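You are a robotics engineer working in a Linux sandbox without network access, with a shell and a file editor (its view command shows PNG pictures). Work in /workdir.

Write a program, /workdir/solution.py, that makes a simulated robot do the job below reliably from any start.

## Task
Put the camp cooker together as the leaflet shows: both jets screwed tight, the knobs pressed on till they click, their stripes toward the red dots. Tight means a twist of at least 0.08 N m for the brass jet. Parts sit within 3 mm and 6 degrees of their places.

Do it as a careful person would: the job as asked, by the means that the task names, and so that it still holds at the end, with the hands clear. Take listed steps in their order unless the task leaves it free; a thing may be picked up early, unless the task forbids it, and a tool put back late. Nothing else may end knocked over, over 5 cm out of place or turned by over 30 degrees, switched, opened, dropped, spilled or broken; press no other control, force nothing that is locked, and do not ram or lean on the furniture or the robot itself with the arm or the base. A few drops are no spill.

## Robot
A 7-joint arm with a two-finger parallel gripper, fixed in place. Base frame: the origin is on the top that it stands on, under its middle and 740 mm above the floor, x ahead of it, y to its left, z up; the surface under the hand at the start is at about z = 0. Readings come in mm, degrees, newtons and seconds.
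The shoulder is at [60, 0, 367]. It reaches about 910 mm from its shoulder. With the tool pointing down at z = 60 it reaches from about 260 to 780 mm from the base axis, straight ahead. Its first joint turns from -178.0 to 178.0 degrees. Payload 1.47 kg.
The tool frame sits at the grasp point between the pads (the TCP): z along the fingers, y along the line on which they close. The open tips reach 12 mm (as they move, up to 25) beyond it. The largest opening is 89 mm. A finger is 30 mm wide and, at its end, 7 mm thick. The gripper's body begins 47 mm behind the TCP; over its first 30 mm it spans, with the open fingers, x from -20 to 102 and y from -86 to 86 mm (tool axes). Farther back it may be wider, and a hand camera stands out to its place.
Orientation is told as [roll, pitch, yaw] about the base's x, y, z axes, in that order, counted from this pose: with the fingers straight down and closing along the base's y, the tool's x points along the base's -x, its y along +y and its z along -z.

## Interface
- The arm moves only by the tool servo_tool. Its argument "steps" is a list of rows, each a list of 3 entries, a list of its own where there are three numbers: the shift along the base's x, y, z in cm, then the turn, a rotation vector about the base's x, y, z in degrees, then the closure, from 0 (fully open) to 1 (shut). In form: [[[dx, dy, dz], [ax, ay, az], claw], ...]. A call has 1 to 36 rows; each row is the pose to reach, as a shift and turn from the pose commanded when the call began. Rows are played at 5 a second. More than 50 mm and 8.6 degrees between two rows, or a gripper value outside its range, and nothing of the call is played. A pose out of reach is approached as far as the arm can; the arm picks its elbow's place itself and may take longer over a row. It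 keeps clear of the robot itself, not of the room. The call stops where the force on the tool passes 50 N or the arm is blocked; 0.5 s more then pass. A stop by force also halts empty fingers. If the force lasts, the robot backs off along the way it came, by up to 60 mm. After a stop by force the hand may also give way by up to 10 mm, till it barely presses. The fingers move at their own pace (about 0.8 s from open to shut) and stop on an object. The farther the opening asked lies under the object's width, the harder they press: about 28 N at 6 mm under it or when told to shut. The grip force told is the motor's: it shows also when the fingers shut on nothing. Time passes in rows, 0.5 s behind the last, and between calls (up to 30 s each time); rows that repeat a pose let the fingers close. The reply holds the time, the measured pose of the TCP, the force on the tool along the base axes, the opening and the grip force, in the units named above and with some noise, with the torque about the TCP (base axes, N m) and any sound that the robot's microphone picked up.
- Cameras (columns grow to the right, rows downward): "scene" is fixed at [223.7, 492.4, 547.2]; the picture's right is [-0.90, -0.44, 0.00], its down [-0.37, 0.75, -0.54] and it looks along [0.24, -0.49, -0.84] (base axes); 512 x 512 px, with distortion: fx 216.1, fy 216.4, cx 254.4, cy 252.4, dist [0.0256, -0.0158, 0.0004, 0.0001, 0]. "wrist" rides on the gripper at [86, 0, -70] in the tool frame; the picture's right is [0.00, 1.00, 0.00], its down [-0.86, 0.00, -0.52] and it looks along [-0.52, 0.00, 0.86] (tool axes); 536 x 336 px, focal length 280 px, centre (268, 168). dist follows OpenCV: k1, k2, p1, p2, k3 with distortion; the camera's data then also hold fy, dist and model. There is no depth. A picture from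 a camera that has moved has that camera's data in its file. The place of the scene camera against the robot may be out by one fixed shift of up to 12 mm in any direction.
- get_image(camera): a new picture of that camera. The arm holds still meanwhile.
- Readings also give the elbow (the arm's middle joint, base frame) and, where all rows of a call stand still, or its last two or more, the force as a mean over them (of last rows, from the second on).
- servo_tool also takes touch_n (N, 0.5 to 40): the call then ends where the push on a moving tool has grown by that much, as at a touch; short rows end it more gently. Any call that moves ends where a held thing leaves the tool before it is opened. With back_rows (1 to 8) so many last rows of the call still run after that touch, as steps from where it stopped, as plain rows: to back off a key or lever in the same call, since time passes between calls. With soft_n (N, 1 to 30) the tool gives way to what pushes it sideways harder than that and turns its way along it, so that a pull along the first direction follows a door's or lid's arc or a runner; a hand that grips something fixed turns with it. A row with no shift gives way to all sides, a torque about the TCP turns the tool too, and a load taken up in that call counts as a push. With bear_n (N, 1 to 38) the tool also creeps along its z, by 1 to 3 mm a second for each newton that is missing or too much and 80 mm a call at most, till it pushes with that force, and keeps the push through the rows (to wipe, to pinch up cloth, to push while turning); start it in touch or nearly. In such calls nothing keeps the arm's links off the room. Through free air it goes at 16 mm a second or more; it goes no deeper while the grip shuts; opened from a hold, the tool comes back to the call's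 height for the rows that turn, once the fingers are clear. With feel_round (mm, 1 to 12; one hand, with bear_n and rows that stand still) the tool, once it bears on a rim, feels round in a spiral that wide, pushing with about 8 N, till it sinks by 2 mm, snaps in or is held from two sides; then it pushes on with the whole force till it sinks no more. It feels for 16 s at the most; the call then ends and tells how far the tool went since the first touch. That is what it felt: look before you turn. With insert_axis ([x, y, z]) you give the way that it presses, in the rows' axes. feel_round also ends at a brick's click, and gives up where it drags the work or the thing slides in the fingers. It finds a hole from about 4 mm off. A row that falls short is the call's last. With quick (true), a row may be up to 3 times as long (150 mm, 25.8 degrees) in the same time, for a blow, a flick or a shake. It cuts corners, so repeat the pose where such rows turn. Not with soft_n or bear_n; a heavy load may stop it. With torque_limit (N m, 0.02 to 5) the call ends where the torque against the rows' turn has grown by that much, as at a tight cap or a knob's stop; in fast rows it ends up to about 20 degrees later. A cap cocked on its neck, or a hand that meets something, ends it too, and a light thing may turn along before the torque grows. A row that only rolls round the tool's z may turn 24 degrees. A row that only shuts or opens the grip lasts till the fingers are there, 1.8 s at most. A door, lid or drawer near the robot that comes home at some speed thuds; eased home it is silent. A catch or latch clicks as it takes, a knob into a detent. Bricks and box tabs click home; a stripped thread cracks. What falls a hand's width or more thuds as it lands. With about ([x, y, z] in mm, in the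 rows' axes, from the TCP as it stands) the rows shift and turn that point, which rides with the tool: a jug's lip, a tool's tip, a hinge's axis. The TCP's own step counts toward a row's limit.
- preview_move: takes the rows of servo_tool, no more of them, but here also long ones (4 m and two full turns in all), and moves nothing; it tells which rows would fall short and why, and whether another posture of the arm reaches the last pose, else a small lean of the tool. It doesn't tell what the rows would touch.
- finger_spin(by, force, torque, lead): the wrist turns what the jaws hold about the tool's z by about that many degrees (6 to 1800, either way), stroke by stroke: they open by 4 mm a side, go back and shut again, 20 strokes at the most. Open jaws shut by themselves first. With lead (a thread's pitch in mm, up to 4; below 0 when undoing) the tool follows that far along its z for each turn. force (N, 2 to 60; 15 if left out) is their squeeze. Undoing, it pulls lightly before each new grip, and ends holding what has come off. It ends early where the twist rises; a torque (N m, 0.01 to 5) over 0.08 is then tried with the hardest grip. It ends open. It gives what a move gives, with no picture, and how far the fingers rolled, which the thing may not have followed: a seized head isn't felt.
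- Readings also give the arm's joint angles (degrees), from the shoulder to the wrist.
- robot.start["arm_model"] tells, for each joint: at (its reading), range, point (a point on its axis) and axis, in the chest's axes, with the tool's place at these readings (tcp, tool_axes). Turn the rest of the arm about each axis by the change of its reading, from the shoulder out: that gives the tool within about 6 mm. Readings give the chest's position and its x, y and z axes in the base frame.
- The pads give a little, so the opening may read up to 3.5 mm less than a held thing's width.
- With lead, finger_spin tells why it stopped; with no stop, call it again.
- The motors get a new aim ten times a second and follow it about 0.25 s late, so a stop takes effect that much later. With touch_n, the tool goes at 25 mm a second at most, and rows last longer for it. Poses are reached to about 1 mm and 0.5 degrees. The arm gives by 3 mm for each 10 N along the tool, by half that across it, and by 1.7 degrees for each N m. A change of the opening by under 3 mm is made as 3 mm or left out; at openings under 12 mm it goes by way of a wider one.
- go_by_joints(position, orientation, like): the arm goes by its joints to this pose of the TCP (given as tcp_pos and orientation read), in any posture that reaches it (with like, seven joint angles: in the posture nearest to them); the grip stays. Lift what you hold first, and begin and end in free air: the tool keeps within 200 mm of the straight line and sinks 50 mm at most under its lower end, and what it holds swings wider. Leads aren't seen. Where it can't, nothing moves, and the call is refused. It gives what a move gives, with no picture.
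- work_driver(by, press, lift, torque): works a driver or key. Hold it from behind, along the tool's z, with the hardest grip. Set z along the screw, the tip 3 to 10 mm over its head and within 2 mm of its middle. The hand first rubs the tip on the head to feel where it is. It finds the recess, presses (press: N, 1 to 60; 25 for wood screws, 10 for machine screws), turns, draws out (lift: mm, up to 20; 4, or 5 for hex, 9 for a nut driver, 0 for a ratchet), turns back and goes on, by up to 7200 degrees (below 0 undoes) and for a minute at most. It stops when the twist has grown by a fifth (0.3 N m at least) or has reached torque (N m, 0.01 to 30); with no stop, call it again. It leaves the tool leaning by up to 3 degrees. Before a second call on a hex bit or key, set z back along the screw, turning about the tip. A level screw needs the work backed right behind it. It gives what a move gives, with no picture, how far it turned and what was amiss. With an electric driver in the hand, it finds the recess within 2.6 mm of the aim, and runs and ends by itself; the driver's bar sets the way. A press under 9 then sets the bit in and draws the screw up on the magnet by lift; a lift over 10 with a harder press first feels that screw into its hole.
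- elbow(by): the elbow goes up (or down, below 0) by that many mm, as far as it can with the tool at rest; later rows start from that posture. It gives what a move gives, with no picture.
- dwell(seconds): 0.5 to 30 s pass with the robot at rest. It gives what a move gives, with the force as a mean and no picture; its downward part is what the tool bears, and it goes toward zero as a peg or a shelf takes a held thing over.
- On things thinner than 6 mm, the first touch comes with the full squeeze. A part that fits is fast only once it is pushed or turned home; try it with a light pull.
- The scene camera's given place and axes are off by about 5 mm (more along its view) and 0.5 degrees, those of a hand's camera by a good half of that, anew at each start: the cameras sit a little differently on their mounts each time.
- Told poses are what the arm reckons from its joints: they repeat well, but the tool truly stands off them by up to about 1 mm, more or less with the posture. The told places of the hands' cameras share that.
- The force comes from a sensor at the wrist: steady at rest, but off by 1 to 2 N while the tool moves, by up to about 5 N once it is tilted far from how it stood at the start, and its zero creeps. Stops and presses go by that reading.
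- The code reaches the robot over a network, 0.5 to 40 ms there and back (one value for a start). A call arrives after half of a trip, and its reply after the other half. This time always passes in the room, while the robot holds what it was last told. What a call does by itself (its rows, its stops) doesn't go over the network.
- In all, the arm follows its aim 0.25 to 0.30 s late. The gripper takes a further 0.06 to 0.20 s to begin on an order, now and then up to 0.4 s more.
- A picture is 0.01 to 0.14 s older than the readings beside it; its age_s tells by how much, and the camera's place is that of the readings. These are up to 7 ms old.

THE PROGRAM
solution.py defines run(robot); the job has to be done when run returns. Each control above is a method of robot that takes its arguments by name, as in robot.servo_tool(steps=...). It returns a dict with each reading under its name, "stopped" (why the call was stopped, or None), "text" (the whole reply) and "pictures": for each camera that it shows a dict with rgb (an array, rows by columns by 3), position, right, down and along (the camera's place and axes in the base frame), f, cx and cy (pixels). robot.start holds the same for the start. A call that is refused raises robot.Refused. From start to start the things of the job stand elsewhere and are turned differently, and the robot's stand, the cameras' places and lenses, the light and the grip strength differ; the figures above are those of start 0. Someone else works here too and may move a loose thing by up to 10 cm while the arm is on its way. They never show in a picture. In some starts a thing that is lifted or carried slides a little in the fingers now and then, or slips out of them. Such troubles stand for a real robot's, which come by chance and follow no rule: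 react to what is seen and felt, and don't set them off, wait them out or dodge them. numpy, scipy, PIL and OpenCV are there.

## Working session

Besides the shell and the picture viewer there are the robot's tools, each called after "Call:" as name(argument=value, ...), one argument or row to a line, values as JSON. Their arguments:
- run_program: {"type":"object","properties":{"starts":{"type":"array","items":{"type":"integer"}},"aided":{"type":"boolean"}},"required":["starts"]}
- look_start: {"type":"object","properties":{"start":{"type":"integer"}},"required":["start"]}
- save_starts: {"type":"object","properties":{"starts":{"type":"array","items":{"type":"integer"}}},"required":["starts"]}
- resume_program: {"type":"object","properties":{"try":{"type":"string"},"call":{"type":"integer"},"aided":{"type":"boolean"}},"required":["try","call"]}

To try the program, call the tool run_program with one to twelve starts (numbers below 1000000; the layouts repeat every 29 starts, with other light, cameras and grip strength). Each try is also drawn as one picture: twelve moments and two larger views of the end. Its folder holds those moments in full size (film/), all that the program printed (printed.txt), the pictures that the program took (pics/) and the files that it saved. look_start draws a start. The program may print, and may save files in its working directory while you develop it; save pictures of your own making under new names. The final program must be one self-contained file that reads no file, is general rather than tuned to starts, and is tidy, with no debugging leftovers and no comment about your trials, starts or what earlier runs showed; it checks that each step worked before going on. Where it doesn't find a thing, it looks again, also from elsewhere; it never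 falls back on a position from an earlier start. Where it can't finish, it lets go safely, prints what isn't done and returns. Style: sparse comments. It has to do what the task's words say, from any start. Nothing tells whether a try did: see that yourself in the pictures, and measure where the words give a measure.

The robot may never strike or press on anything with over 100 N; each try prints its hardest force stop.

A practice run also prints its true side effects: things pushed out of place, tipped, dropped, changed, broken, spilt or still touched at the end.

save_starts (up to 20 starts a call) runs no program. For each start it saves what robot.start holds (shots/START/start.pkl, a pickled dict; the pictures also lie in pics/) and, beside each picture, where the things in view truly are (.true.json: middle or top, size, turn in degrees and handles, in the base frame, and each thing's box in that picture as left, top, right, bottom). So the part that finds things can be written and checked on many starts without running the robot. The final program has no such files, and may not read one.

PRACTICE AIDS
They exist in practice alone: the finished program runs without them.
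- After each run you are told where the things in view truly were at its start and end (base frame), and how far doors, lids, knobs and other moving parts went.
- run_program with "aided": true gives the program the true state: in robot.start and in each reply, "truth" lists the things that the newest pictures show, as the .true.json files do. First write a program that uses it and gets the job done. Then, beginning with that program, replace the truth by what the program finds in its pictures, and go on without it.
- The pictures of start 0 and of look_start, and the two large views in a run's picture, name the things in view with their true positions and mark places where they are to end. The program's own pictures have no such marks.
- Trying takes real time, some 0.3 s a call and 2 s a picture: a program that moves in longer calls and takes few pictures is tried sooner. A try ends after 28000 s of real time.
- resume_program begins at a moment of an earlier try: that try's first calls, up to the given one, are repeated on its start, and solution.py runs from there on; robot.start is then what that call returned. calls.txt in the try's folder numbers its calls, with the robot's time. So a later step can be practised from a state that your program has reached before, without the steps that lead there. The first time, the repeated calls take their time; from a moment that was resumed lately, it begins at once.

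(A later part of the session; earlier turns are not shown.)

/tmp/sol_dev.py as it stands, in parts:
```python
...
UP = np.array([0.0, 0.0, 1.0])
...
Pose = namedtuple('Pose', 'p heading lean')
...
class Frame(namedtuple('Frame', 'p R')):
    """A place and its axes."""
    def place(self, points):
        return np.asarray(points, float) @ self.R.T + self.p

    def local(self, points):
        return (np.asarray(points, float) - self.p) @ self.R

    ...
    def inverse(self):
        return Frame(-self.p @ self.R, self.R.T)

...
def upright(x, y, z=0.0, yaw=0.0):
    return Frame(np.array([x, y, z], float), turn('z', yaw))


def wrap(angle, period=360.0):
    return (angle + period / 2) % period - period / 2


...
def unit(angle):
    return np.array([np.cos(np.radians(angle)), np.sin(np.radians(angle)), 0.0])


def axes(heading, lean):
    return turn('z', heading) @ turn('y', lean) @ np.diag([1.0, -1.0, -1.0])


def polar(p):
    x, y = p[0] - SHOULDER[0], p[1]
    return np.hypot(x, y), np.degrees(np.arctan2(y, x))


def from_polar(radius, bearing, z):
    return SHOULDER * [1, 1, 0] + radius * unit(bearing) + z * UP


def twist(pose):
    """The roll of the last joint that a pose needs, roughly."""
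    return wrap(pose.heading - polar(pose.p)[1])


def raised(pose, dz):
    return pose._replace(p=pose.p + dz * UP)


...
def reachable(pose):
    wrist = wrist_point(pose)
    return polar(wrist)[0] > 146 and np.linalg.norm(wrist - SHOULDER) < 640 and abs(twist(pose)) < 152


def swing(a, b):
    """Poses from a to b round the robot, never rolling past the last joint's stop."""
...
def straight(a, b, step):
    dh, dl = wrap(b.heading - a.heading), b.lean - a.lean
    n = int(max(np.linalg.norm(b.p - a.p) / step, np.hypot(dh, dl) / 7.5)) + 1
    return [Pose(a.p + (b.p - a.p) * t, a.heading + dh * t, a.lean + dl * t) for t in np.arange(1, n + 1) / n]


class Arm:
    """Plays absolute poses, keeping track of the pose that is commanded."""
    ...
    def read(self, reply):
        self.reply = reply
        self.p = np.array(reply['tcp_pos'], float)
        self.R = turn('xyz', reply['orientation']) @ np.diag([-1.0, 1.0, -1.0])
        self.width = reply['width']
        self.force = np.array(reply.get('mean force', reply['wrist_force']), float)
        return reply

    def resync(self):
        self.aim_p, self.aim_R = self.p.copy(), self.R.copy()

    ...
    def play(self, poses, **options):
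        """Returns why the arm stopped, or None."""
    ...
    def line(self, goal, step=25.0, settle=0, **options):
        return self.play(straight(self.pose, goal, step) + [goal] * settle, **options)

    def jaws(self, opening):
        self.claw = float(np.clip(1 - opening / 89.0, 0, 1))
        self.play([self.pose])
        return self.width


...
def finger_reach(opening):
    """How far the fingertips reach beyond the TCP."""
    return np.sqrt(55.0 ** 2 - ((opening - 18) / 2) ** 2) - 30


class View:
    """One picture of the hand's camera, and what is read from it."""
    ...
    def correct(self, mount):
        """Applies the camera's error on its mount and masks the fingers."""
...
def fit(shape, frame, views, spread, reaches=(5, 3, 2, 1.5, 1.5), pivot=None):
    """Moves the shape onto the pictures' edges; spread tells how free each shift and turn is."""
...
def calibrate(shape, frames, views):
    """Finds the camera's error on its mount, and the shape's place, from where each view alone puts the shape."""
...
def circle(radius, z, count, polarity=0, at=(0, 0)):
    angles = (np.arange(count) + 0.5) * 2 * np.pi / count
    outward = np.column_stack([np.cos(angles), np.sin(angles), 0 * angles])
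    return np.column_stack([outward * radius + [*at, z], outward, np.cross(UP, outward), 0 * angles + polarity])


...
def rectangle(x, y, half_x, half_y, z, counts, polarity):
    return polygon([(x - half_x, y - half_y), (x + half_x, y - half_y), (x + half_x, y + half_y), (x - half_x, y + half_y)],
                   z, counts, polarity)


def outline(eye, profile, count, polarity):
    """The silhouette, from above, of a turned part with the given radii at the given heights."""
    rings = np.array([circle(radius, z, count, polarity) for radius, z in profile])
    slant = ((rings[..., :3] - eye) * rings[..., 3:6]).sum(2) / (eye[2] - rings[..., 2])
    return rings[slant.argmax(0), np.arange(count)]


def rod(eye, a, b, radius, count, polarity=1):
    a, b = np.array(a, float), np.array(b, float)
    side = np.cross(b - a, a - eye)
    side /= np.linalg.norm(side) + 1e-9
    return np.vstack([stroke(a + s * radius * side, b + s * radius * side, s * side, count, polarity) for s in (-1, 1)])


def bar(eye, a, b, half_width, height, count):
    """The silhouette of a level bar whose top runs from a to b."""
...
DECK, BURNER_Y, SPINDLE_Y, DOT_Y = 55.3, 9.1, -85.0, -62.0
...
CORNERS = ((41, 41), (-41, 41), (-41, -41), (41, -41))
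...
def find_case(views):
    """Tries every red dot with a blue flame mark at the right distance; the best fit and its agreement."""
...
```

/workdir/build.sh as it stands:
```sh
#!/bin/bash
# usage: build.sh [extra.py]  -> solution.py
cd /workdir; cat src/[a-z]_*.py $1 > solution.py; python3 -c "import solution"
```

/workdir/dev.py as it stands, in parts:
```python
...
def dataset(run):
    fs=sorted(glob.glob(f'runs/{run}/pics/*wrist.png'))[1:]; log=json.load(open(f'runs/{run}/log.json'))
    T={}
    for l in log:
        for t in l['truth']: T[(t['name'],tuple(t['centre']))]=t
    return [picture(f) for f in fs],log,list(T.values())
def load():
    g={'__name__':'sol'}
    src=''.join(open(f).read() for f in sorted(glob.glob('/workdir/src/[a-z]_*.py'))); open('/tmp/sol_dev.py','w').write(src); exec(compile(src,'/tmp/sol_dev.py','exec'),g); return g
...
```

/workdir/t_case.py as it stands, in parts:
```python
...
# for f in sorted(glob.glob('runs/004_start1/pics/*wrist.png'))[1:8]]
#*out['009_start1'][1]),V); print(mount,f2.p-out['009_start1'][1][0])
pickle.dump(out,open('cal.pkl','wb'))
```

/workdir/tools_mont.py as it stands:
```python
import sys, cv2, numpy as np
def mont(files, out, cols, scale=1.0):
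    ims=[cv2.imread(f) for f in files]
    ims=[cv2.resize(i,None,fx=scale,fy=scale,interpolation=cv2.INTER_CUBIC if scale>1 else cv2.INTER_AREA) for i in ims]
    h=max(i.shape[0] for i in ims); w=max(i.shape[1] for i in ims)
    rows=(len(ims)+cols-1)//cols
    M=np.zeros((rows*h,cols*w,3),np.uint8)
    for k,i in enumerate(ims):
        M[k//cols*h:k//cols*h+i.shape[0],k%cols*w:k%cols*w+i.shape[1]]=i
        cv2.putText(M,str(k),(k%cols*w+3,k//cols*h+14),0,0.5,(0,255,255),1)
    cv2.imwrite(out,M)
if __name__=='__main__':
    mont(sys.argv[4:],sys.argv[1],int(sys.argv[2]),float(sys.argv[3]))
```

View /workdir/v/a.png

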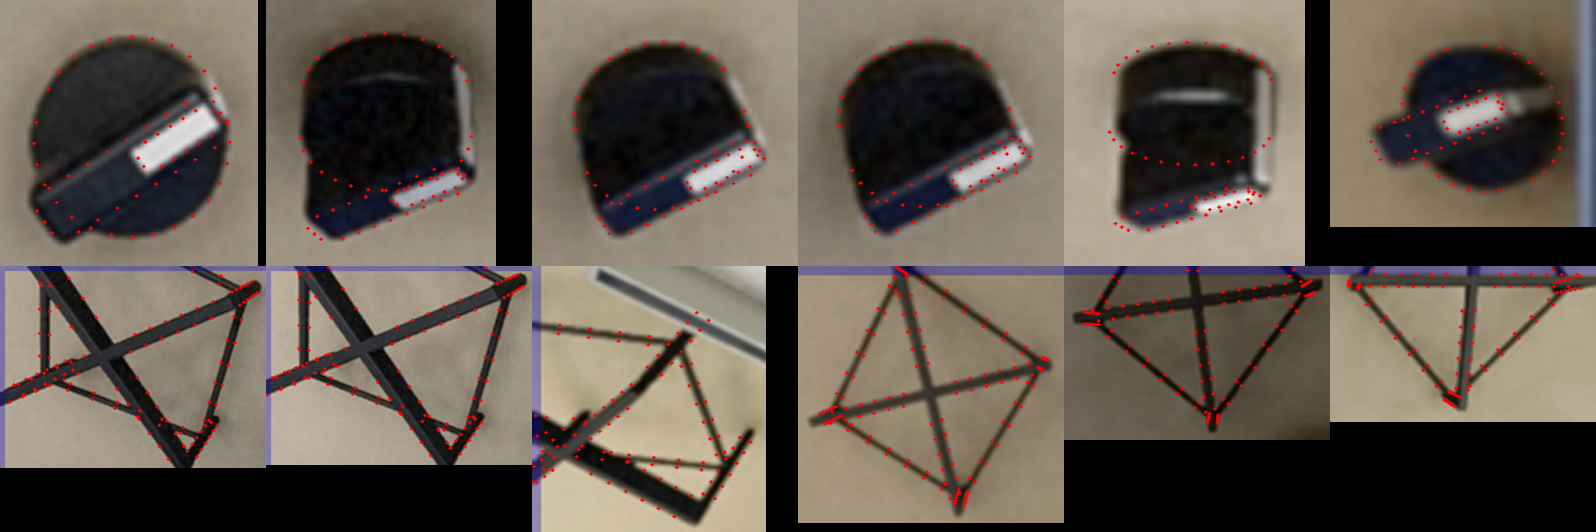

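```bash
cd /workdir
cat > src/e_parts.py <<'E'


def jet_shape(eye):
    return outline(eye, [(7.8, 0.3), (7.8, 10.7), (6.4, 11.9)], 32, 0)


def dish_shape(eye):
    return np.vstack([circle(45.15, 14, 48), circle(42.6, 14, 48), circle(15.7, 2, 32)])


def ring_shape(radius):
    return lambda eye: np.vstack([circle(radius, 34, 48), circle(16.2, 34, 28)])


def cap_shape(radius):
    return lambda eye: outline(eye, [(radius, 7), (radius, 13)], 48, 1)


def knob_shape(eye):
    """The stripe points along x."""
    base = outline(eye, [(14.7, 0.3), (14.7, 10.4)], 32, 1)
    fin = rectangle(0, 0, 14.3, 3.7, 25, [10, 4], 1)
    sight = base[:, :3] - eye
    behind_fin = [np.all(np.abs(eye[:2] + sight[:, :2] * ((z - eye[2]) / sight[:, 2:])) < [15, 4.5], axis=1) for z in range(11, 26, 2)]
    sight = fin[:, :3] - eye
    clear = np.linalg.norm(eye[:2] + sight[:, :2] * ((10.4 - eye[2]) / sight[:, 2:]), axis=1) > 15.5
    far = (sight * fin[:, 3:6]).sum(1) > 0
    return np.vstack([base[~np.any(behind_fin, axis=0)], fin[clear & far], rectangle(7.5, 0, 6.05, 2.05, 25, [7, 2], -1)])


def support_shape(eye):
    rows = []
    for (x, y), (x2, y2) in zip(CORNERS, CORNERS[1:] + CORNERS[:1]):
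        rows += [bar(eye, (x / 10, y / 10, 61.5), (x, y, 61.5), 2.35, 10, 7), rod(eye, (x, y, 28), (x2, y2, 28), 1.8, 7)]
        if np.hypot(x - eye[0], y - eye[1]) > 0.25 * eye[2]:
            rows.append(rod(eye, (x, y, -3), (x, y, 50), 2.75, 7))
    return np.vstack(rows)
E
cat > xbase.py <<'E'

import json
np.set_printoptions(precision=2,suppress=True,linewidth=170)
CAM=np.array([86.4,-0.7,-70.3]); SIGHT=np.array([-0.5167,0,0.8562])
class X:
    def __init__(s,robot,cal=None):
        s.robot=robot; s.A=Arm(robot); s.mount=np.zeros(6); s.T={}; s.note(robot.start)
    def note(s,o):
        for t in o.get('truth',[]): s.T[(t['name'],tuple(t['centre']))]=t
    def look(s):
        o=s.robot.get_image(camera='wrist'); s.note(o); s.truth=o.get('truth'); v=View(o['pictures']['wrist'],Frame(s.A.p,s.A.R),s.A.width); v.correct(s.mount); return v
    def go(s,q):
        st=s.A.play(swing(s.A.pose,q)+[q]); 
        if st: print('STOP',st)
    def start(s):
        A=s.A; c=[t for t in s.T.values() if t['name']=='cooker case'][0]
        A.line(raised(A.pose,max(0,370-A.p[2])),40); b=polar(A.p)[1]
        A.read(s.robot.go_by_joints(position=from_polar(430,b,380).tolist(),orientation=[0,0,wrap(b+180)],like=[b,-15,0,125,0,70,0])); A.resync()
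        for b in (-60,50): s.go(Pose(from_polar(430,b,380),b,-18)); s.look()
        C=np.array(c['centre'],float); C[2]=55; b=polar(C)[1]; V=[]
        for dh,lean,h in ((100,-10,170),(0,-20,190),(0,10,130),(-100,-10,170)):
            R=axes(b+dh,lean); cam=R@CAM; al=R@SIGHT+R@[.856,0,.517]*.15
            q=Pose(C-al*(h+cam[2])/-al[2]-cam,b+dh,lean)
            while not reachable(q): q=q._replace(p=q.p+5*unit(b))
            s.go(q); V.append(s.look())
        s.case,s.mount=calibrate(case_shape,[find_case([v])[0] for v in V],V)
        print('CAL',repr(s.mount.round(3).tolist()),s.case.p.round(2).tolist(),round(s.case.yaw,3))
    def part(s,name,i=0):
        t=sorted([t for t in s.T.values() if t['name']==name and t['foot_top_z'][0]<20],key=lambda t:-abs(polar(t['centre'])[0]-400)*-1)[i]
        return upright(*t['centre'][:2],0,t['yaw'])
    def travel(s,q,z=220):
        A=s.A; a=A.pose; a2=raised(a,max(0,z-a.p[2])); q2=raised(q,max(0,z-q.p[2]))
        st=A.play(straight(a,a2,35)+swing(a2,q2)+straight(q2,q,30)+[q])
        if st: print('STOP',st)
    def say(s,tag,st=None):
        r=s.A.reply; print(tag,'|',st,'| err',s.A.p-s.A.aim_p,'p',s.A.p,'F',s.A.force,'M',r['wrist_torque'],'w',r['width'],r['finger_force'],{k:v for k,v in r.items() if k not in('pictures','truth','text','t','tcp_pos','orientation','wrist_force','wrist_torque','width','finger_force','joint angles','elbow','chest position','chest axes','stopped','mean force')})
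    def pick(s,shape,fr,grip,heading,opening,shut,tipz,spread=(5,5,0,0,0,0),w=None,lean=0):
        A=s.A; A.claw=1-opening/89
        def pose(fr): return Pose(fr.place(grip)+UP*(tipz+finger_reach(w or shut)),heading(fr),lean)
        s.travel(raised(pose(fr),70)); v=s.look(); f,a=fit(shape,fr,[v],spread,(8,5,3,2,1.5)); print('seen',f.p-fr.p,round(f.yaw-fr.yaw,1),round(a,2))
        q=pose(f); A.line(q,20,1); s.say('down'); A.jaws(shut); A.play([q]); s.say('shut'); held=Frame(A.p,A.R).inverse()*f
        A.line(raised(q,60),20,1); v=s.look(); g,a=fit(shape,v.tool*held,[v],(3,1,3,3,5,3),(6,4,3,2,1.5),pivot=Frame(v.tool.place([0,0,18]),v.tool.R)); h2=v.tool.inverse()*g
        print('held',held.p,'->',h2.p,Rotation.from_matrix(h2.R@held.R.T).as_rotvec(degrees=True),round(a,2)); s.say('up')
        return held,h2
    def over(s,held,spot,heading,h=30,lean=0):
        """spot in case frame: where the part's origin goes"""
        A=s.A
        def pose(): return Pose(s.case.place(spot)-axes(heading,lean)@held.p,heading,lean)
        s.travel(raised(pose(),h+30)); v=s.look(); f,a=fit(case_shape,s.case,[v],(3,3,1,.1,.1,.5)); print('case',f.p-s.case.p,round(f.yaw-s.case.yaw,2),round(a,2)); s.case=f
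        return pose()
    def bottom(s,held): return s.case.local(Frame(s.A.p,s.A.R).place(held.p))
E
cat > x1.py <<'E'
def run(robot):
    s=X(robot); s.start(); A=s.A
    fr=s.part('brass jet'); b=polar(fr.p)[1]
    held,h2=s.pick(jet_shape,fr,(0,0,0),lambda f:b,34,6,2.5,w=15)
    spot=np.array([80,BURNER_Y,77.]); hd=polar(s.case.place(spot))[1]
    q=s.over(held,spot,hd); A.line(raised(q,4),20,2); s.say('above'); print(s.bottom(held)); s.look()
    st=A.line(raised(q,-8),1.0,touch_n=3); s.say('touch',st); print(s.bottom(held)); s.look()
    for i in range(3):
        o=A.read(robot.finger_spin(by=360,lead=1.0,torque=0.12)); A.resync(); print(o['text']); print(s.bottom(held)); s.look(); print([t for t in s.truth if 'jet' in t['name']])
    A.claw=1-34/89; A.line(raised(A.pose,60),20,1); s.look()
E
cat xbase.py x1.py > /tmp/x.py; ./build.sh /tmp/x.py
```

```text
(no output)
```

Call:
run_program(
  starts=[1],
  aided=true,
)

```text
start 1: the program ran to its end; ended at 127 s after 35 calls; force stops 0; side effects: none; picture: runs/010_start1/film.png
truly, at the start (base frame, mm): cooker case middle [351.0, 59.0, 39.0], turned -107.0 degrees; drip dish middle [312.0, 544.0, 7.0], turned 102.0 degrees; large burner ring middle [315.0, -477.0, 17.0], turned -54.0 degrees; large burner cap middle [165.0, -400.0, 8.0], turned -10.0 degrees; pan support middle [62.0, 320.0, 31.0], turned -16.0 degrees; drip dish middle [435.0, -272.0, 7.0], turned -112.0 degrees; small burner ring middle [247.0, -222.0, 17.0], turned 168.0 degrees; small burner cap middle [254.0, -380.0, 8.0], turned 148.0 degrees; pan support middle [450.0, -444.0, 31.0], turned 154.0 degrees; wind shield middle [244.0, 368.0, 49.0], turned -94.0 degrees; wind shield middle [286.0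, 365.0, 49.0], turned -94.0 degrees; wind shield middle [328.0, 362.0, 49.0], turned -94.0 degrees; wind shield middle [370.0, 359.0, 49.0], turned -94.0 degrees; gas knob middle [23.0, -282.0, 13.0], turned -66.0 degrees; gas knob middle [540.0, -293.0, 13.0], turned 34.0 degrees; cooker leaflet middle [641.0, 11.0, 133.0], turned -89.0 degrees
truly, at the end (base frame, mm): cooker case middle [351.0, 59.0, 39.0], turned -107.0 degrees; drip dish middle [312.0, 544.0, 7.0], turned 102.0 degrees; large burner cap middle [165.0, -400.0, 8.0], turned -10.0 degrees; pan support middle [62.0, 320.0, 31.0], turned -16.0 degrees; drip dish middle [435.0, -272.0, 7.0], turned -112.0 degrees; small burner ring middle [247.0, -222.0, 17.0], turned 168.0 degrees; pan support middle [450.0, -444.0, 31.0], turned 154.0 degrees; wind shield middle [244.0, 368.0, 49.0], turned -94.0 degrees; wind shield middle [286.0, 365.0, 49.0], turned -94.0 degrees; wind shield middle [328.0, 362.0, 49.0], turned -94.0 degrees; wind shield middle [370.0, 359.0, 49.0], turned -94.0 degrees; brass jet middle [161.0, -166.0, 7.0], turned -71.0 degrees; gas knob middle [23.0, -282.0, 13.0], turned -66.0 degrees; brass jet middle [341.0, -14.0, 77.0], turned -161.0 degrees; gas knob middle [540.0, -293.0, 13.0], turned 34.0 degrees; cooker leaflet middle [641.0, 11.0, 133.0], turned -89.0 degrees
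 lies on the row's line, as far along as the tool got | err [0. 0. 0.] p [340.4 -15.7 104.4] F [-0.2  0.3  0.2] M [0.01, -0.01, 0.01] w 15.9 26.0 {"joints allow a turn about the tool's z of": [180.0, -170.0], 'stopped in row 8': "the force on the tool changed by as much as was asked; the commanded pose now lies on the row's line, as far along as the tool got"}
[80.49  9.2  76.27]
t: 70.6
tcp_pos: [340.4, -14.3, 103.2]
orientation: [-0.3, -0.1, 176.9]
wrist_force: [0.3, 0.1, -0.1]
mean force: [0.16, 0.0, -0.17]
wrist_torque: [-0.02, 0.05, 0.01]
width: 24.3
finger_force: 0.1
joint angles: [-10.5, -1.9, 7.9, 167.1, 2.2, 14.9, -1.6]
elbow: [103.2, -1.0, 662.1]
chest position: [0.2, 0.0, 367.0]
chest axes: [[1.0, 0.0, 0.0], [0.0, 1.0, 0.0], [0.0, 0.0, 1.0]]
fingers rolled: 360.0
strokes: 4
[79.08  8.68 75.07]
[{'name': 'brass jet', 'centre': [161.0, -166.0, 7.0], 'size': [16.0, 16.0, 13.0], 'yaw': -71.0, 'tilt': 0, 'foot_top_z': [0.0, 13.0]}, {'name': 'brass jet', 'centre': [341.0, -14.0, 79.0], 'size': [16.0, 16.0, 13.0], 'yaw': -164.0, 'tilt': 0, 'foot_top_z': [73.0, 86.0]}]
t: 98.0
tcp_pos: [340.8, -14.5, 101.7]
orientation: [-0.6, -0.1, 176.6]
wrist_force: [0.0, -0.1, 0.1]
mean force: [0.0, -0.04, 0.03]
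wrist_torque: [0.02, 0.01, 0.0]
width: 24.3
finger_force: 0.1
joint angles: [-7.6, -1.4, 4.8, 167.0, 3.1, 14.5, -2.3]
elbow: [104.9, -2.0, 661.1]
chest position: [0.2, 0.0, 367.0]
chest axes: [[1.0, 0.0, 0.0], [0.0, 1.0, 0.0], [0.0, 0.0, 1.0]]
fingers rolled: 360.0
strokes: 4
[79.01  9.09 73.58]
[{'name': 'brass jet', 'centre': [161.0, -166.0, 7.0], 'size': [16.0, 16.0, 13.0], 'yaw': -71.0, 'tilt': 0, 'foot_top_z': [0.0, 13.0]}, {'name': 'brass jet', 'centre': [341.0, -14.0, 78.0], 'size': [16.0, 16.0, 13.0], 'yaw': -162.0, 'tilt': 0, 'foot_top_z': [72.0, 85.0]}]
t: 125.5
tcp_pos: [340.5, -14.6, 100.1]
orientation: [-0.5, -0.4, 176.3]
wrist_force: [-0.3, -0.4, 0.1]
mean force: [-0.36, -0.3, 0.09]
wrist_torque: [0.06, -0.04, 0.02]
width: 24.3
finger_force: 0.1
joint angles: [-5.8, -0.8, 3.0, 166.7, 2.3, 14.6, -1.3]
elbow: [108.0, -1.9, 660.9]
chest position: [0.2, 0.0, 367.0]
chest axes: [[1.0, 0.0, 0.0], [0.0, 1.0, 0.0], [0.0, 0.0, 1.0]]
fingers rolled: 360.0
strokes: 4
[79.27  8.71 71.98]
[{'name': 'brass jet', 'centre': [161.0, -166.0, 7.0], 'size': [16.0, 16.0, 13.0], 'yaw': -71.0, 'tilt': 0, 'foot_top_z': [0.0, 13.0]}, {'name': 'brass jet', 'centre': [341.0, -14.0, 77.0], 'size': [16.0, 16.0, 13.0], 'yaw': -161.0, 'tilt': 0, 'foot_top_z': [71.0, 84.0]}]
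```

```bash
cd /workdir && head -8 runs/010_start1/printed.txt | cut -c1-330; tail -14 runs/010_start1/calls.txt; python3 tools_mont.py v/a.png 3 1 $(ls runs/010_start1/pics/*wrist.png | tail -n 9 | sed -n '1,5p;9p')
```

```text
CAL [-0.865, 0.929, 2.241, -0.294, -0.087, 0.217] [354.82, 64.8, -0.01] -106.818
seen [-1.1  -0.37  0.  ] 0.0 1.0
down | None | err [-0.6  -0.53  0.62] p [ 309.3 -296.9   28.1] F [ 0.2 -0.1 -0.1] M [0.01, 0.04, 0.01] w 33.5 0.2 {"joints allow a turn about the tool's z of": [230.0, -220.0]}
shut | None | err [-0.6  -0.53  0.52] p [ 309.3 -296.9   28. ] F [ 0.15  0.07 -0.14] M [0.01, 0.05, 0.0] w 15.9 26.4 {"joints allow a turn about the tool's z of": [230.0, -220.0]}
held [-0.11 -0.65 28.  ] -> [ 0.22  0.42 27.13] [-0.79 -0.2  -0.01] 1.0
up | None | err [ 0.   -0.63  0.72] p [ 309.9 -297.    88.2] F [ 0.1 -0.2  0. ] M [0.03, 0.01, 0.0] w 15.9 26.0 {"joints allow a turn about the tool's z of": [220.0, -220.0]}
case [ 0.05 -0.05  0.17] -0.02 0.93
above | None | err [ 0.1  -0.45  0.07] p [340.6 -15.6 109.2] F [ 0.28  0.   -0.5 ] M [0.0, 0.05, 0.01] w 15.9 26.3 {"joints allow a turn about the tool's z of": [180.0, -170.0]}
22 40.0 s servo_tool
23 40.0 s get_image
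24 41.5 s servo_tool
25 41.5 s get_image
26 43.5 s servo_tool
27 43.5 s get_image
28 70.6 s finger_spin
29 70.6 s get_image
30 98.0 s finger_spin
31 98.0 s get_image
32 125.5 s finger_spin
33 125.5 s get_image
34 127.0 s servo_tool
35 127.0 s get_image
```

View /workdir/v/a.png

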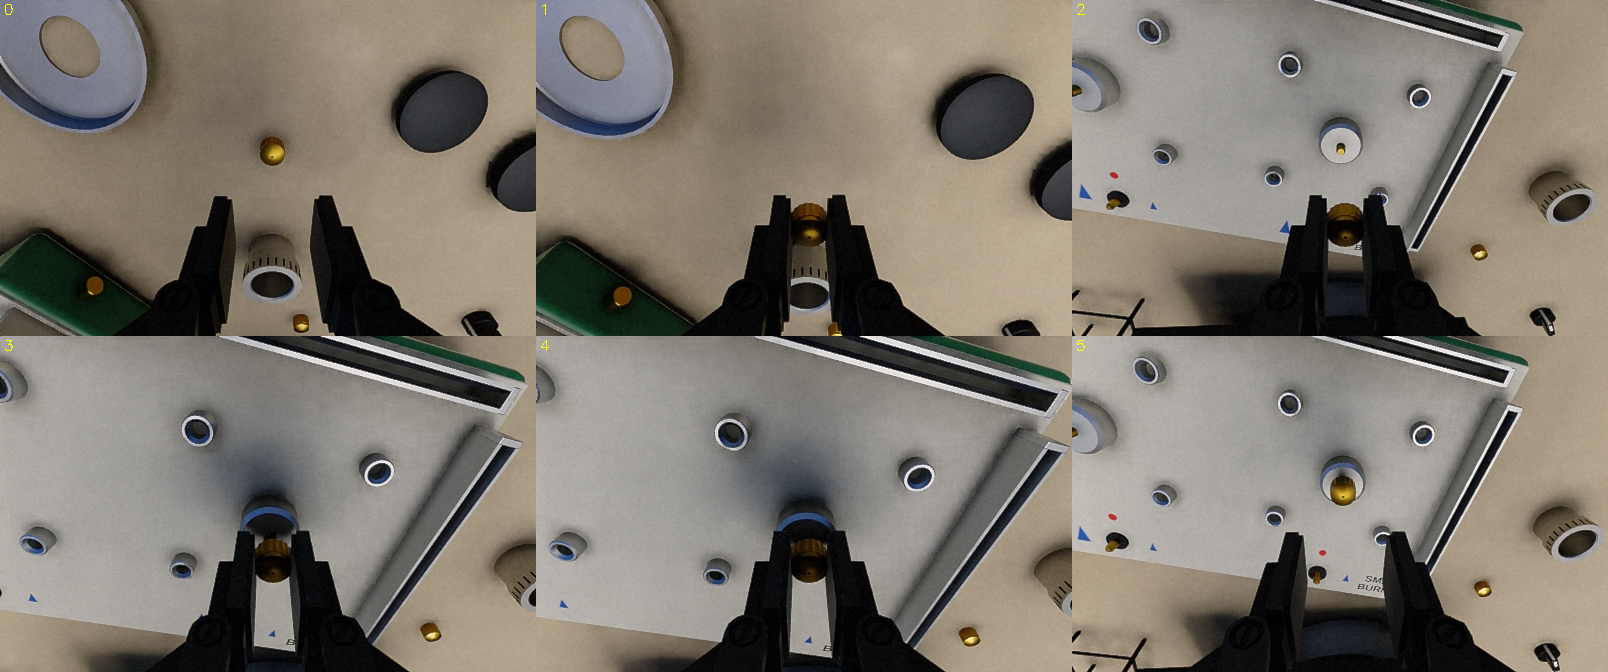

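```bash
cd /workdir && cat > x2.py <<'E'
def run(robot):
    A=Arm(robot); s=X(robot); s.A=A; s.mount=np.array([-0.865, 0.929, 2.241, -0.294, -0.087, 0.217]); print(robot.start.get('arm_model') and [j['range'] for j in robot.start['arm_model']['joints']])
    for i in range(2):
        o=A.read(robot.finger_spin(by=1080,lead=0.5,torque=0.12)); A.resync(); s.say('spin',o['stopped']); print(o['text'][-300:]); s.look(); print([t for t in s.truth if 'jet' in t['name']][-1])
    A.claw=1-34/89; A.line(raised(A.pose,60),20,1); s.look()
E
cat xbase.py x2.py > /tmp/x.py; ./build.sh /tmp/x.py; python3 -c "
import pickle;o=pickle.load(open('shots/1/start.pkl','rb'));print(o['arm_model'])"
```

```text
{'at': [98.61, -34.28, -86.01, 115.97, -36.47, 70.95, -152.96], 'range': [[-175.0, 175.0], [-116.0, 118.0], [-175.0, 175.0], [-3.0, 181.0], [-175.0, 175.0], [-95.0, 178.0], [-175.0, 175.0]], 'point': [[60.0, 0.0, 0.0], [60.0, 0.0, 0.0], [84.7, -163.2, 242.1], [136.0, -152.3, 244.2], [463.5, -37.1, 191.2], [463.5, -37.1, 191.2], [531.2, -2.6, 94.2]], 'axis': [[0.0, 0.0, 1.0], [-0.9887, -0.1497, 0.0], [0.0843, -0.5568, 0.8263], [-0.1922, 0.8046, 0.5618], [0.8421, 0.4292, -0.3267], [-0.4542, 0.8909, 0.0], [-0.0002, -0.0002, -1.0]], 'slides': [False, False, False, False, False, False, False], 'tcp': [531.2, -2.6, -55.6], 'tool_axes': [[-1.0, 0.0006, 0.0002], [0.0006, 1.0, -0.0002], [-0.0002, -0.0002, -1.0]]}
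```

```bash
cd /workdir && sed -i "s/; print(robot.start.get('arm_model').*$//" x2.py && cat xbase.py x2.py > /tmp/x.py; ./build.sh /tmp/x.py
```

```text
(no output)
```

Call:
resume_program(
  try="010_start1",
  call=32,
  aided=true,
)

```text
start 1: the program ran to its end; ended at 182 s after 6 calls; force stops 0; side effects: none; picture: runs/011_start1/film.png
truly, at the start (base frame, mm): cooker case middle [351.0, 59.0, 39.0], turned -107.0 degrees; drip dish middle [312.0, 544.0, 7.0], turned 102.0 degrees; large burner ring middle [315.0, -477.0, 17.0], turned -54.0 degrees; large burner cap middle [165.0, -400.0, 8.0], turned -10.0 degrees; pan support middle [62.0, 320.0, 31.0], turned -16.0 degrees; drip dish middle [435.0, -272.0, 7.0], turned -112.0 degrees; small burner ring middle [247.0, -222.0, 17.0], turned 168.0 degrees; small burner cap middle [254.0, -380.0, 8.0], turned 148.0 degrees; pan support middle [450.0, -444.0, 31.0], turned 154.0 degrees; wind shield middle [244.0, 368.0, 49.0], turned -94.0 degrees; wind shield middle [286.0, 365.0, 49.0], turned -94.0 degrees; wind shield middle [328.0, 362.0, 49.0], turned -94.0 degrees; wind shield middle [370.0, 359.0, 49.0], turned -94.0 degrees; gas knob middle [23.0, -282.0, 13.0], turned -66.0 degrees; gas knob middle [540.0, -293.0, 13.0], turned 34.0 degrees; cooker leaflet middle [641.0, 11.0, 133.0], turned -89.0 degrees
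truly, at the end (base frame, mm): cooker case middle [351.0, 59.0, 39.0], turned -107.0 degrees; drip dish middle [312.0, 544.0, 7.0], turned 102.0 degrees; large burner cap middle [165.0, -400.0, 8.0], turned -10.0 degrees; pan support middle [62.0, 320.0, 31.0], turned -16.0 degrees; drip dish middle [435.0, -272.0, 7.0], turned -112.0 degrees; small burner ring middle [247.0, -222.0, 17.0], turned 168.0 degrees; pan support middle [450.0, -444.0, 31.0], turned 154.0 degrees; wind shield middle [244.0, 368.0, 49.0], turned -94.0 degrees; wind shield middle [286.0, 365.0, 49.0], turned -94.0 degrees; wind shield middle [328.0, 362.0, 49.0], turned -94.0 degrees; wind shield middle [370.0, 359.0, 49.0], turned -94.0 degrees; gas knob middle [23.0, -282.0, 13.0], turned -66.0 degrees; brass jet middle [341.0, -14.0, 76.0], turned 36.0 degrees; gas knob middle [540.0, -293.0, 13.0], turned 34.0 degrees; cooker leaflet middle [641.0, 11.0, 133.0], turned -89.0 degrees; shield rack middle [306.0, 364.0, 13.0], turned -94.0 degrees
spin | the twist at the wrist rose to the torque asked for | err [0. 0. 0.] p [340.9 -14.4  98.5] F [-0.15 -0.2   0.22] M [0.06, -0.01, 0.01] w 24.3 0.1 {'fingers rolled': 514.0, 'strokes': 6}
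 24.3
finger_force: 0.1
joint angles: [-4.7, -0.3, 1.8, 166.4, 0.8, 14.5, -20.5]
elbow: [111.0, -3.1, 659.9]
chest position: [0.2, 0.0, 367.0]
chest axes: [[1.0, 0.0, 0.0], [0.0, 1.0, 0.0], [0.0, 0.0, 1.0]]
fingers rolled: 514.0
strokes: 6
stopped: the twist at the wrist rose to the torque asked for
{'name': 'brass jet', 'centre': [341.0, -14.0, 76.0], 'size': [16.0, 16.0, 13.0], 'yaw': 39.0, 'tilt': 0, 'foot_top_z': [69.0, 82.0]}
spin | the twist at the wrist rose to the torque asked for | err [0. 0. 0.] p [340.9 -14.3  98.3] F [-0.36 -0.32  0.06] M [0.05, -0.05, 0.0] w 24.3 0.0 {'fingers rolled': 2.0, 'strokes': 2}
h: 24.3
finger_force: 0.0
joint angles: [-4.6, -0.2, 1.8, 166.5, 0.5, 14.4, -18.1]
elbow: [111.0, -3.1, 659.9]
chest position: [0.2, 0.0, 367.0]
chest axes: [[1.0, 0.0, 0.0], [0.0, 1.0, 0.0], [0.0, 0.0, 1.0]]
fingers rolled: 2.0
strokes: 2
stopped: the twist at the wrist rose to the torque asked for
{'name': 'brass jet', 'centre': [341.0, -14.0, 76.0], 'size': [16.0, 16.0, 13.0], 'yaw': 36.0, 'tilt': 0, 'foot_top_z': [69.0, 82.0]}
```

```bash
cd /workdir
python3 - <<'E'
p='/workdir/xbase.py'; s=open(p).read()
s=s.replace("'stopped','mean force')})","'stopped','mean force') and 'joints' not in k and 'stopped' not in k})").replace("'|',st,'|","'|',st and st[:28],'|")
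s+='''    def setup(s,st=1):
        s.mount=np.array([-0.865, 0.929, 2.241, -0.294, -0.087, 0.217]); s.case=upright(354.82, 64.8,0,-106.818)
        for t in TRUTH: s.T[(t['name'],tuple(t['centre']))]=t
    def put(s,held,spot,heading,depth,opening,name,n=4):
        A=s.A; q=s.over(held,np.array(spot,float),heading,h=depth+10); A.line(raised(q,depth+3),20,2); print('above',s.bottom(held)); s.look()
        st=A.line(raised(q,-3),2.0,touch_n=n); s.say('touch',st); print('at',s.bottom(held))
        if opening: s.leave(opening,name)
    def leave(s,opening,name):
        A=s.A; A.jaws(opening); A.line(raised(A.pose,70),20,1); s.look()
        print('TRUTH',[(s.case.local(t['centre']).round(1).tolist(),round(wrap(t['yaw']-s.case.yaw)),t['tilt'],t['foot_top_z']) for t in s.truth if name in t['name'] and t['centre'][2]>55])
'''
import json,sys; sys.path.insert(0,'/workdir')
from dev import *
s+='TRUTH='+repr(dataset('009_start1')[2])+'\n'
open(p,'w').write(s)
E
cat > x3.py <<'E'
def run(robot):
    s=X(robot); s.setup(); A=s.A; A.claw=1-34/89; cy=s.case.yaw+90
    fr=s.part('drip dish'); b=polar(fr.p)[1]; fr=upright(*fr.p[:2],0,b)
    held,h2=s.pick(dish_shape,fr,(0,42.5,0),lambda f:b,24,0,4.5,w=5)
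    s.put(h2,(80,BURNER_Y,DECK),cy,27,20,'dish')
    fr=s.part('small burner ring'); b=polar(fr.p)[1]
    held,h2=s.pick(ring_shape(22.1),fr,(0,0,0),lambda f:b,62,34,20,w=44)
    s.put(held,(80,BURNER_Y,DECK+2),cy,25,60,'ring')
    fr=s.part('small burner cap'); b=polar(fr.p)[1]
    held,h2=s.pick(cap_shape(23.9),fr,(0,0,0),lambda f:b,66,38,4.5,w=48)
    s.put(held,(80,BURNER_Y,DECK+36-7),cy,8,62,'cap')
    fr=s.part('pan support'); b=polar(fr.p)[1]
    held,h2=s.pick(support_shape,fr,(0,0,0),lambda f:b+wrap(f.yaw-b,90),56,26,49,(5,5,0,0,0,3),w=37)
    s.put(h2,(80,BURNER_Y,DECK),cy,9,54,'support')
    fr=s.part('gas knob'); fr=fr*upright(0,0,0,90); print(twist(Pose(fr.p,fr.yaw,0)))
    fr=upright(23,-282,0,24)
    held,h2=s.pick(knob_shape,fr,(0,0,0),lambda f:f.yaw,26,0,11.5,(5,5,0,0,0,3),w=7)
    s.put(held,(80,SPINDLE_Y,DECK),cy,13,0,'knob',n=3)
    for n in (10,20,30,38):
        st=A.play([A.pose]*4,bear_n=n); A.resync(); s.say('bear%d'%n,st); print(s.bottom(held))
    s.look(); s.leave(26,'knob')
    fr=upright(244,368,0,86); A.claw=1-22/89; q=Pose(fr.p+UP*(91-22+25),86,0)
    s.travel(raised(q,70),260); s.look(); A.line(q,20,1); s.look(); A.jaws(0); s.say('shield'); s.look(); A.line(raised(q,120),20,1); s.look(); s.say('up')
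E
cat xbase.py x3.py > /tmp/x.py; ./build.sh /tmp/x.py
```

```text
(no output)
```

Call:
resume_program(
  try="011_start1",
  call=37,
  aided=true,
)

```text
start 1: the program ran to its end; ended at 295 s after 88 calls; force stops 0; side effects: none; picture: runs/012_start1/film.png
truly, at the start (base frame, mm): cooker case middle [351.0, 59.0, 39.0], turned -107.0 degrees; drip dish middle [312.0, 544.0, 7.0], turned 102.0 degrees; large burner ring middle [315.0, -477.0, 17.0], turned -54.0 degrees; large burner cap middle [165.0, -400.0, 8.0], turned -10.0 degrees; pan support middle [62.0, 320.0, 31.0], turned -16.0 degrees; drip dish middle [435.0, -272.0, 7.0], turned -112.0 degrees; small burner ring middle [247.0, -222.0, 17.0], turned 168.0 degrees; small burner cap middle [254.0, -380.0, 8.0], turned 148.0 degrees; pan support middle [450.0, -444.0, 31.0], turned 154.0 degrees; wind shield middle [244.0, 368.0, 49.0], turned -94.0 degrees; wind shield middle [286.0, 365.0, 49.0], turned -94.0 degrees; wind shield middle [328.0, 362.0, 49.0], turned -94.0 degrees; wind shield middle [370.0, 359.0, 49.0], turned -94.0 degrees; gas knob middle [23.0, -282.0, 13.0], turned -66.0 degrees; gas knob middle [540.0, -293.0, 13.0], turned 34.0 degrees; cooker leaflet middle [641.0, 11.0, 133.0], turned -89.0 degrees
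truly, at the end (base frame, mm): cooker case middle [351.0, 59.0, 39.0], turned -107.0 degrees; drip dish middle [312.0, 544.0, 7.0], turned 102.0 degrees; large burner ring middle [315.0, -477.0, 17.0], turned -54.0 degrees; pan support middle [340.0, -14.0, 86.0], turned -107.0 degrees; drip dish middle [341.0, -14.0, 62.0], turned -94.0 degrees; small burner ring middle [341.0, -14.0, 74.0], turned -160.0 degrees; small burner cap middle [340.0, -15.0, 93.0], turned -166.0 degrees; pan support middle [450.0, -444.0, 31.0], turned 154.0 degrees; wind shield middle [244.0, 368.0, 49.0], turned -94.0 degrees; wind shield middle [286.0, 365.0, 49.0], turned -94.0 degrees; wind shield middle [328.0, 362.0, 49.0], turned -94.0 degrees; wind shield middle [370.0, 359.0, 49.0], turned -94.0 degrees; brass jet middle [161.0, -166.0, 7.0], turned -71.0 degrees; gas knob middle [258.0, -38.0, 66.0], turned 95.0 degrees; gas knob middle [540.0, -293.0, 13.0], turned 34.0 degrees; cooker leaflet middle [641.0, 11.0, 133.0], turned -89.0 degrees
| None | err [-0.13  0.21  0.18] p [  22.2 -281.9   36.4] F [-0.1  0.   0.4] M [0.01, 0.0, 0.01] w 26.5 0.0 {}
shut | None | err [-0.13  0.21  0.18] p [  22.2 -281.9   36.4] F [0.12 0.06 0.44] M [0.03, 0.03, 0.01] w 10.0 28.0 {}
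held [ 0.03  0.31 36.4 ] -> [-1.4   0.08 37.97] [0.9  0.3  0.34] 0.66
up | None | err [-0.33  0.31 -0.32] p [  22.  -281.8   95.9] F [-0.2 -0.4  0. ] M [0.07, 0.0, 0.01] w 10.0 28.4 {}
STOP fell short
case [-0.03  0.55  0.15] 0.04 0.87
above [ 80.82 -84.82 141.58]
touch | fell short | err [0. 0. 0.] p [249.8  12.8 177. ] F [ 0.2 -0.3  0.3] M [0.04, 0.05, 0.03] w 10.0 28.1 {'out of reach, approached as far as the arm can': "row 2 (row 2: the arm would meet the robot's body; short by 3.0 mm and 0.0 degrees)"}
at [ 80.91 -85.17 140.38]
bear10 | stopped in row 1: the arm wa | err [0. 0. 0.] p [251.3  10.6 177.5] F [ 0.  -0.2  0.4] M [0.02, 0.01, 0.01] w 10.0 27.9 {'the forearm leant on something, up to 88 N': '', 'hardest press of base, trunk or arm so far': '67 N', 'stops so far': 1}
[ 82.58 -82.84 140.89]
bear20 | stopped in row 1: the arm wa | err [0. 0. 0.] p [252.7  11.  175.8] F [0.  0.3 0.4] M [-0.04, 0.01, 0.02] w 10.0 28.1 {'the forearm leant on something, up to 69 N': '', 'hardest press of base, trunk or arm so far': '67 N', 'stops so far': 2}
[ 81.67 -81.68 139.19]
bear30 | stopped in row 1: the arm wa | err [0. 0. 0.] p [253.9   9.  172.9] F [ 0.  -0.3  0. ] M [0.06, 0.03, 0.0] w 10.0 27.8 {'the forearm leant on something, up to 93 N': '', 'hardest press of base, trunk or arm so far': '77 N', 'stops so far': 3}
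[ 83.36 -79.89 136.29]
bear38 | stopped in row 1: the arm wa | err [0. 0. 0.] p [255.7   6.8 171.6] F [-0.4 -0.1  0.2] M [0.01, -0.04, 0.02] w 10.0 28.2 {'the forearm leant on something, up to 89 N': '', 'hardest press of base, trunk or arm so far': '77 N', 'stops so far': 4}
[ 85.08 -77.4  134.99]
TRUTH [([126.8, -62.5, 65.8], -158, 125, [47.0, 86.0])]
STOP stopped in row 1: the arm was blocked (forearm on the robot's body); the commanded pose is now the measured one
shield | None | err [ 0.1  1.1 -0.1] p [254.    2.3 174.7] F [-0.1 -0.5  0.4] M [0.07, -0.02, 0.02] w 0.0 22.4 {'the forearm leant on something, up to 33 N': '', 'hardest press of base, trunk or arm so far': '77 N', 'stops so far': 7}
up | None | err [0. 0. 0.] p [252.3   2.6 173.6] F [0.  0.1 0.6] M [-0.01, 0.01, 0.03] w 0.0 22.4 {'the forearm leant on something, up to 48 N': '', 'hardest press of base, trunk or arm so far': '77 N', 'stops so far': 8}
```

```bash
cd /workdir && head -46 runs/012_start1/printed.txt | grep -v '^down\|^up' | cut -c1-200; ls runs/012_start1/pics/*wrist.png | wc -l; python3 tools_mont.py v/a.png 3 1 $(ls runs/012_start1/pics/*wrist.png | sed -n '3p;5p;6p;8p;10p;13p;15p;17p;18p;20p;21p;23p')
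```

```text
seen [-0.46  0.03  0.  ] 0.0 0.97
shut | None | err [ 0.1  -0.33 -0.11] p [ 459.6 -237.9   29. ] F [ 0.05 -0.05  0.39] M [0.02, 0.03, 0.01] w 5.1 26.7 {}
held [-0.12 42.29 29.  ] -> [ 0.04 41.63 28.72] [-0.04  0.06 -0.06] 0.93
case [-0.02 -0.   -0.03] -0.02 0.78
above [80.58  8.82 85.08]
touch | stopped in row 17: the force | err [0. 0. 0.] p [353.1  25.5  84. ] F [-0.6 -0.2  0.8] M [0.04, -0.06, 0.01] w 5.1 26.3 {}
at [79.82  9.64 55.48]
TRUTH [([79.4, 9.6, 62.1], 13, 0, [55.0, 69.0])]
seen [-0.64  0.43  0.  ] 0.0 0.97
shut | None | err [-0.86 -0.63 -0.24] p [ 245.5 -222.2   43.2] F [0.22 0.04 0.56] M [0.01, 0.0, 0.01] w 44.0 26.0 {}
held [ 0.15 -1.22 43.2 ] -> [ 1.53 -0.33 42.01] [0.68 0.8  0.03] 0.76
case [-0.17  0.23  0.12] -0.02 0.76
above [81.12  8.07 85.04]
touch | stopped in row 11: the force | err [0. 0. 0.] p [339.7 -15.7 110.6] F [0.4 0.9 0.3] M [0.07, 0.04, 0.02] w 44.0 26.3 {}
at [80.35  8.94 67.34]
TRUTH [([78.3, 10.5, 73.9], -53, 0, [57.0, 91.0])]
seen [-1.07  0.07  0.  ] 0.0 1.0
shut | None | err [-0.53  0.13  0.28] p [ 252.4 -379.8   27.7] F [-0.18 -0.11  0.36] M [0.04, -0.01, 0.01] w 47.5 23.8 {}
held [ 0.22 -0.51 27.7 ] -> [ 0.19  0.48 27.67] [-0.11 -0.29  0.04] 1.0
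case [ 0.18 -0.17 -0.05] -0.03 0.73
above [80.59  8.07 95.26]
touch | stopped in row 8: the force  | err [0. 0. 0.] p [339.5 -14.6 112.6] F [-0.3 -0.3  0.5] M [0.05, -0.02, 0.03] w 47.5 23.7 {}
at [80.07  8.75 84.86]
TRUTH [([80.7, 9.0, 93.0], -59, 0, [85.0, 100.0])]
seen [-0.23 -0.46 -0.  ] -0.1 0.8
shut | None | err [-0.27 -0.34 -0.17] p [ 61.5 319.2  73. ] F [-0.23 -0.45  0.55] M [0.11, -0.07, 0.03] w 36.7 28.2 {}
held [ 0.4   0.16 73.  ] -> [-0.3  0.  73.9] [ 0.2   0.22 -0.08] 0.72
case [-0.34 -0.01  0.01] 0.03 0.75
above [80.24  8.42 66.98]
touch | stopped in row 8: the force  | err [0. 0. 0.] p [340.1 -14.7 128.3] F [-0.1 -0.3 -1. ] M [0.05, 0.0, 0.0] w 36.7 27.8 {}
at [80.28  9.09 54.38]
TRUTH [([79.6, 8.9, 86.0], 0, 0, [55.0, 117.0])]
121.4748335953517
seen [-0.67 -0.11  0.  ] 0.9 0.91
shut | None | err [-0.13  0.21  0.18] p [  22.2 -281.9   36.4] F [0.12 0.06 0.44] M [0.03, 0.03, 0.01] w 10.0 28.0 {}
held [ 0.03  0.31 36.4 ] -> [-1.4   0.08 37.97] [0.9  0.3  0.34] 0.66
30
```

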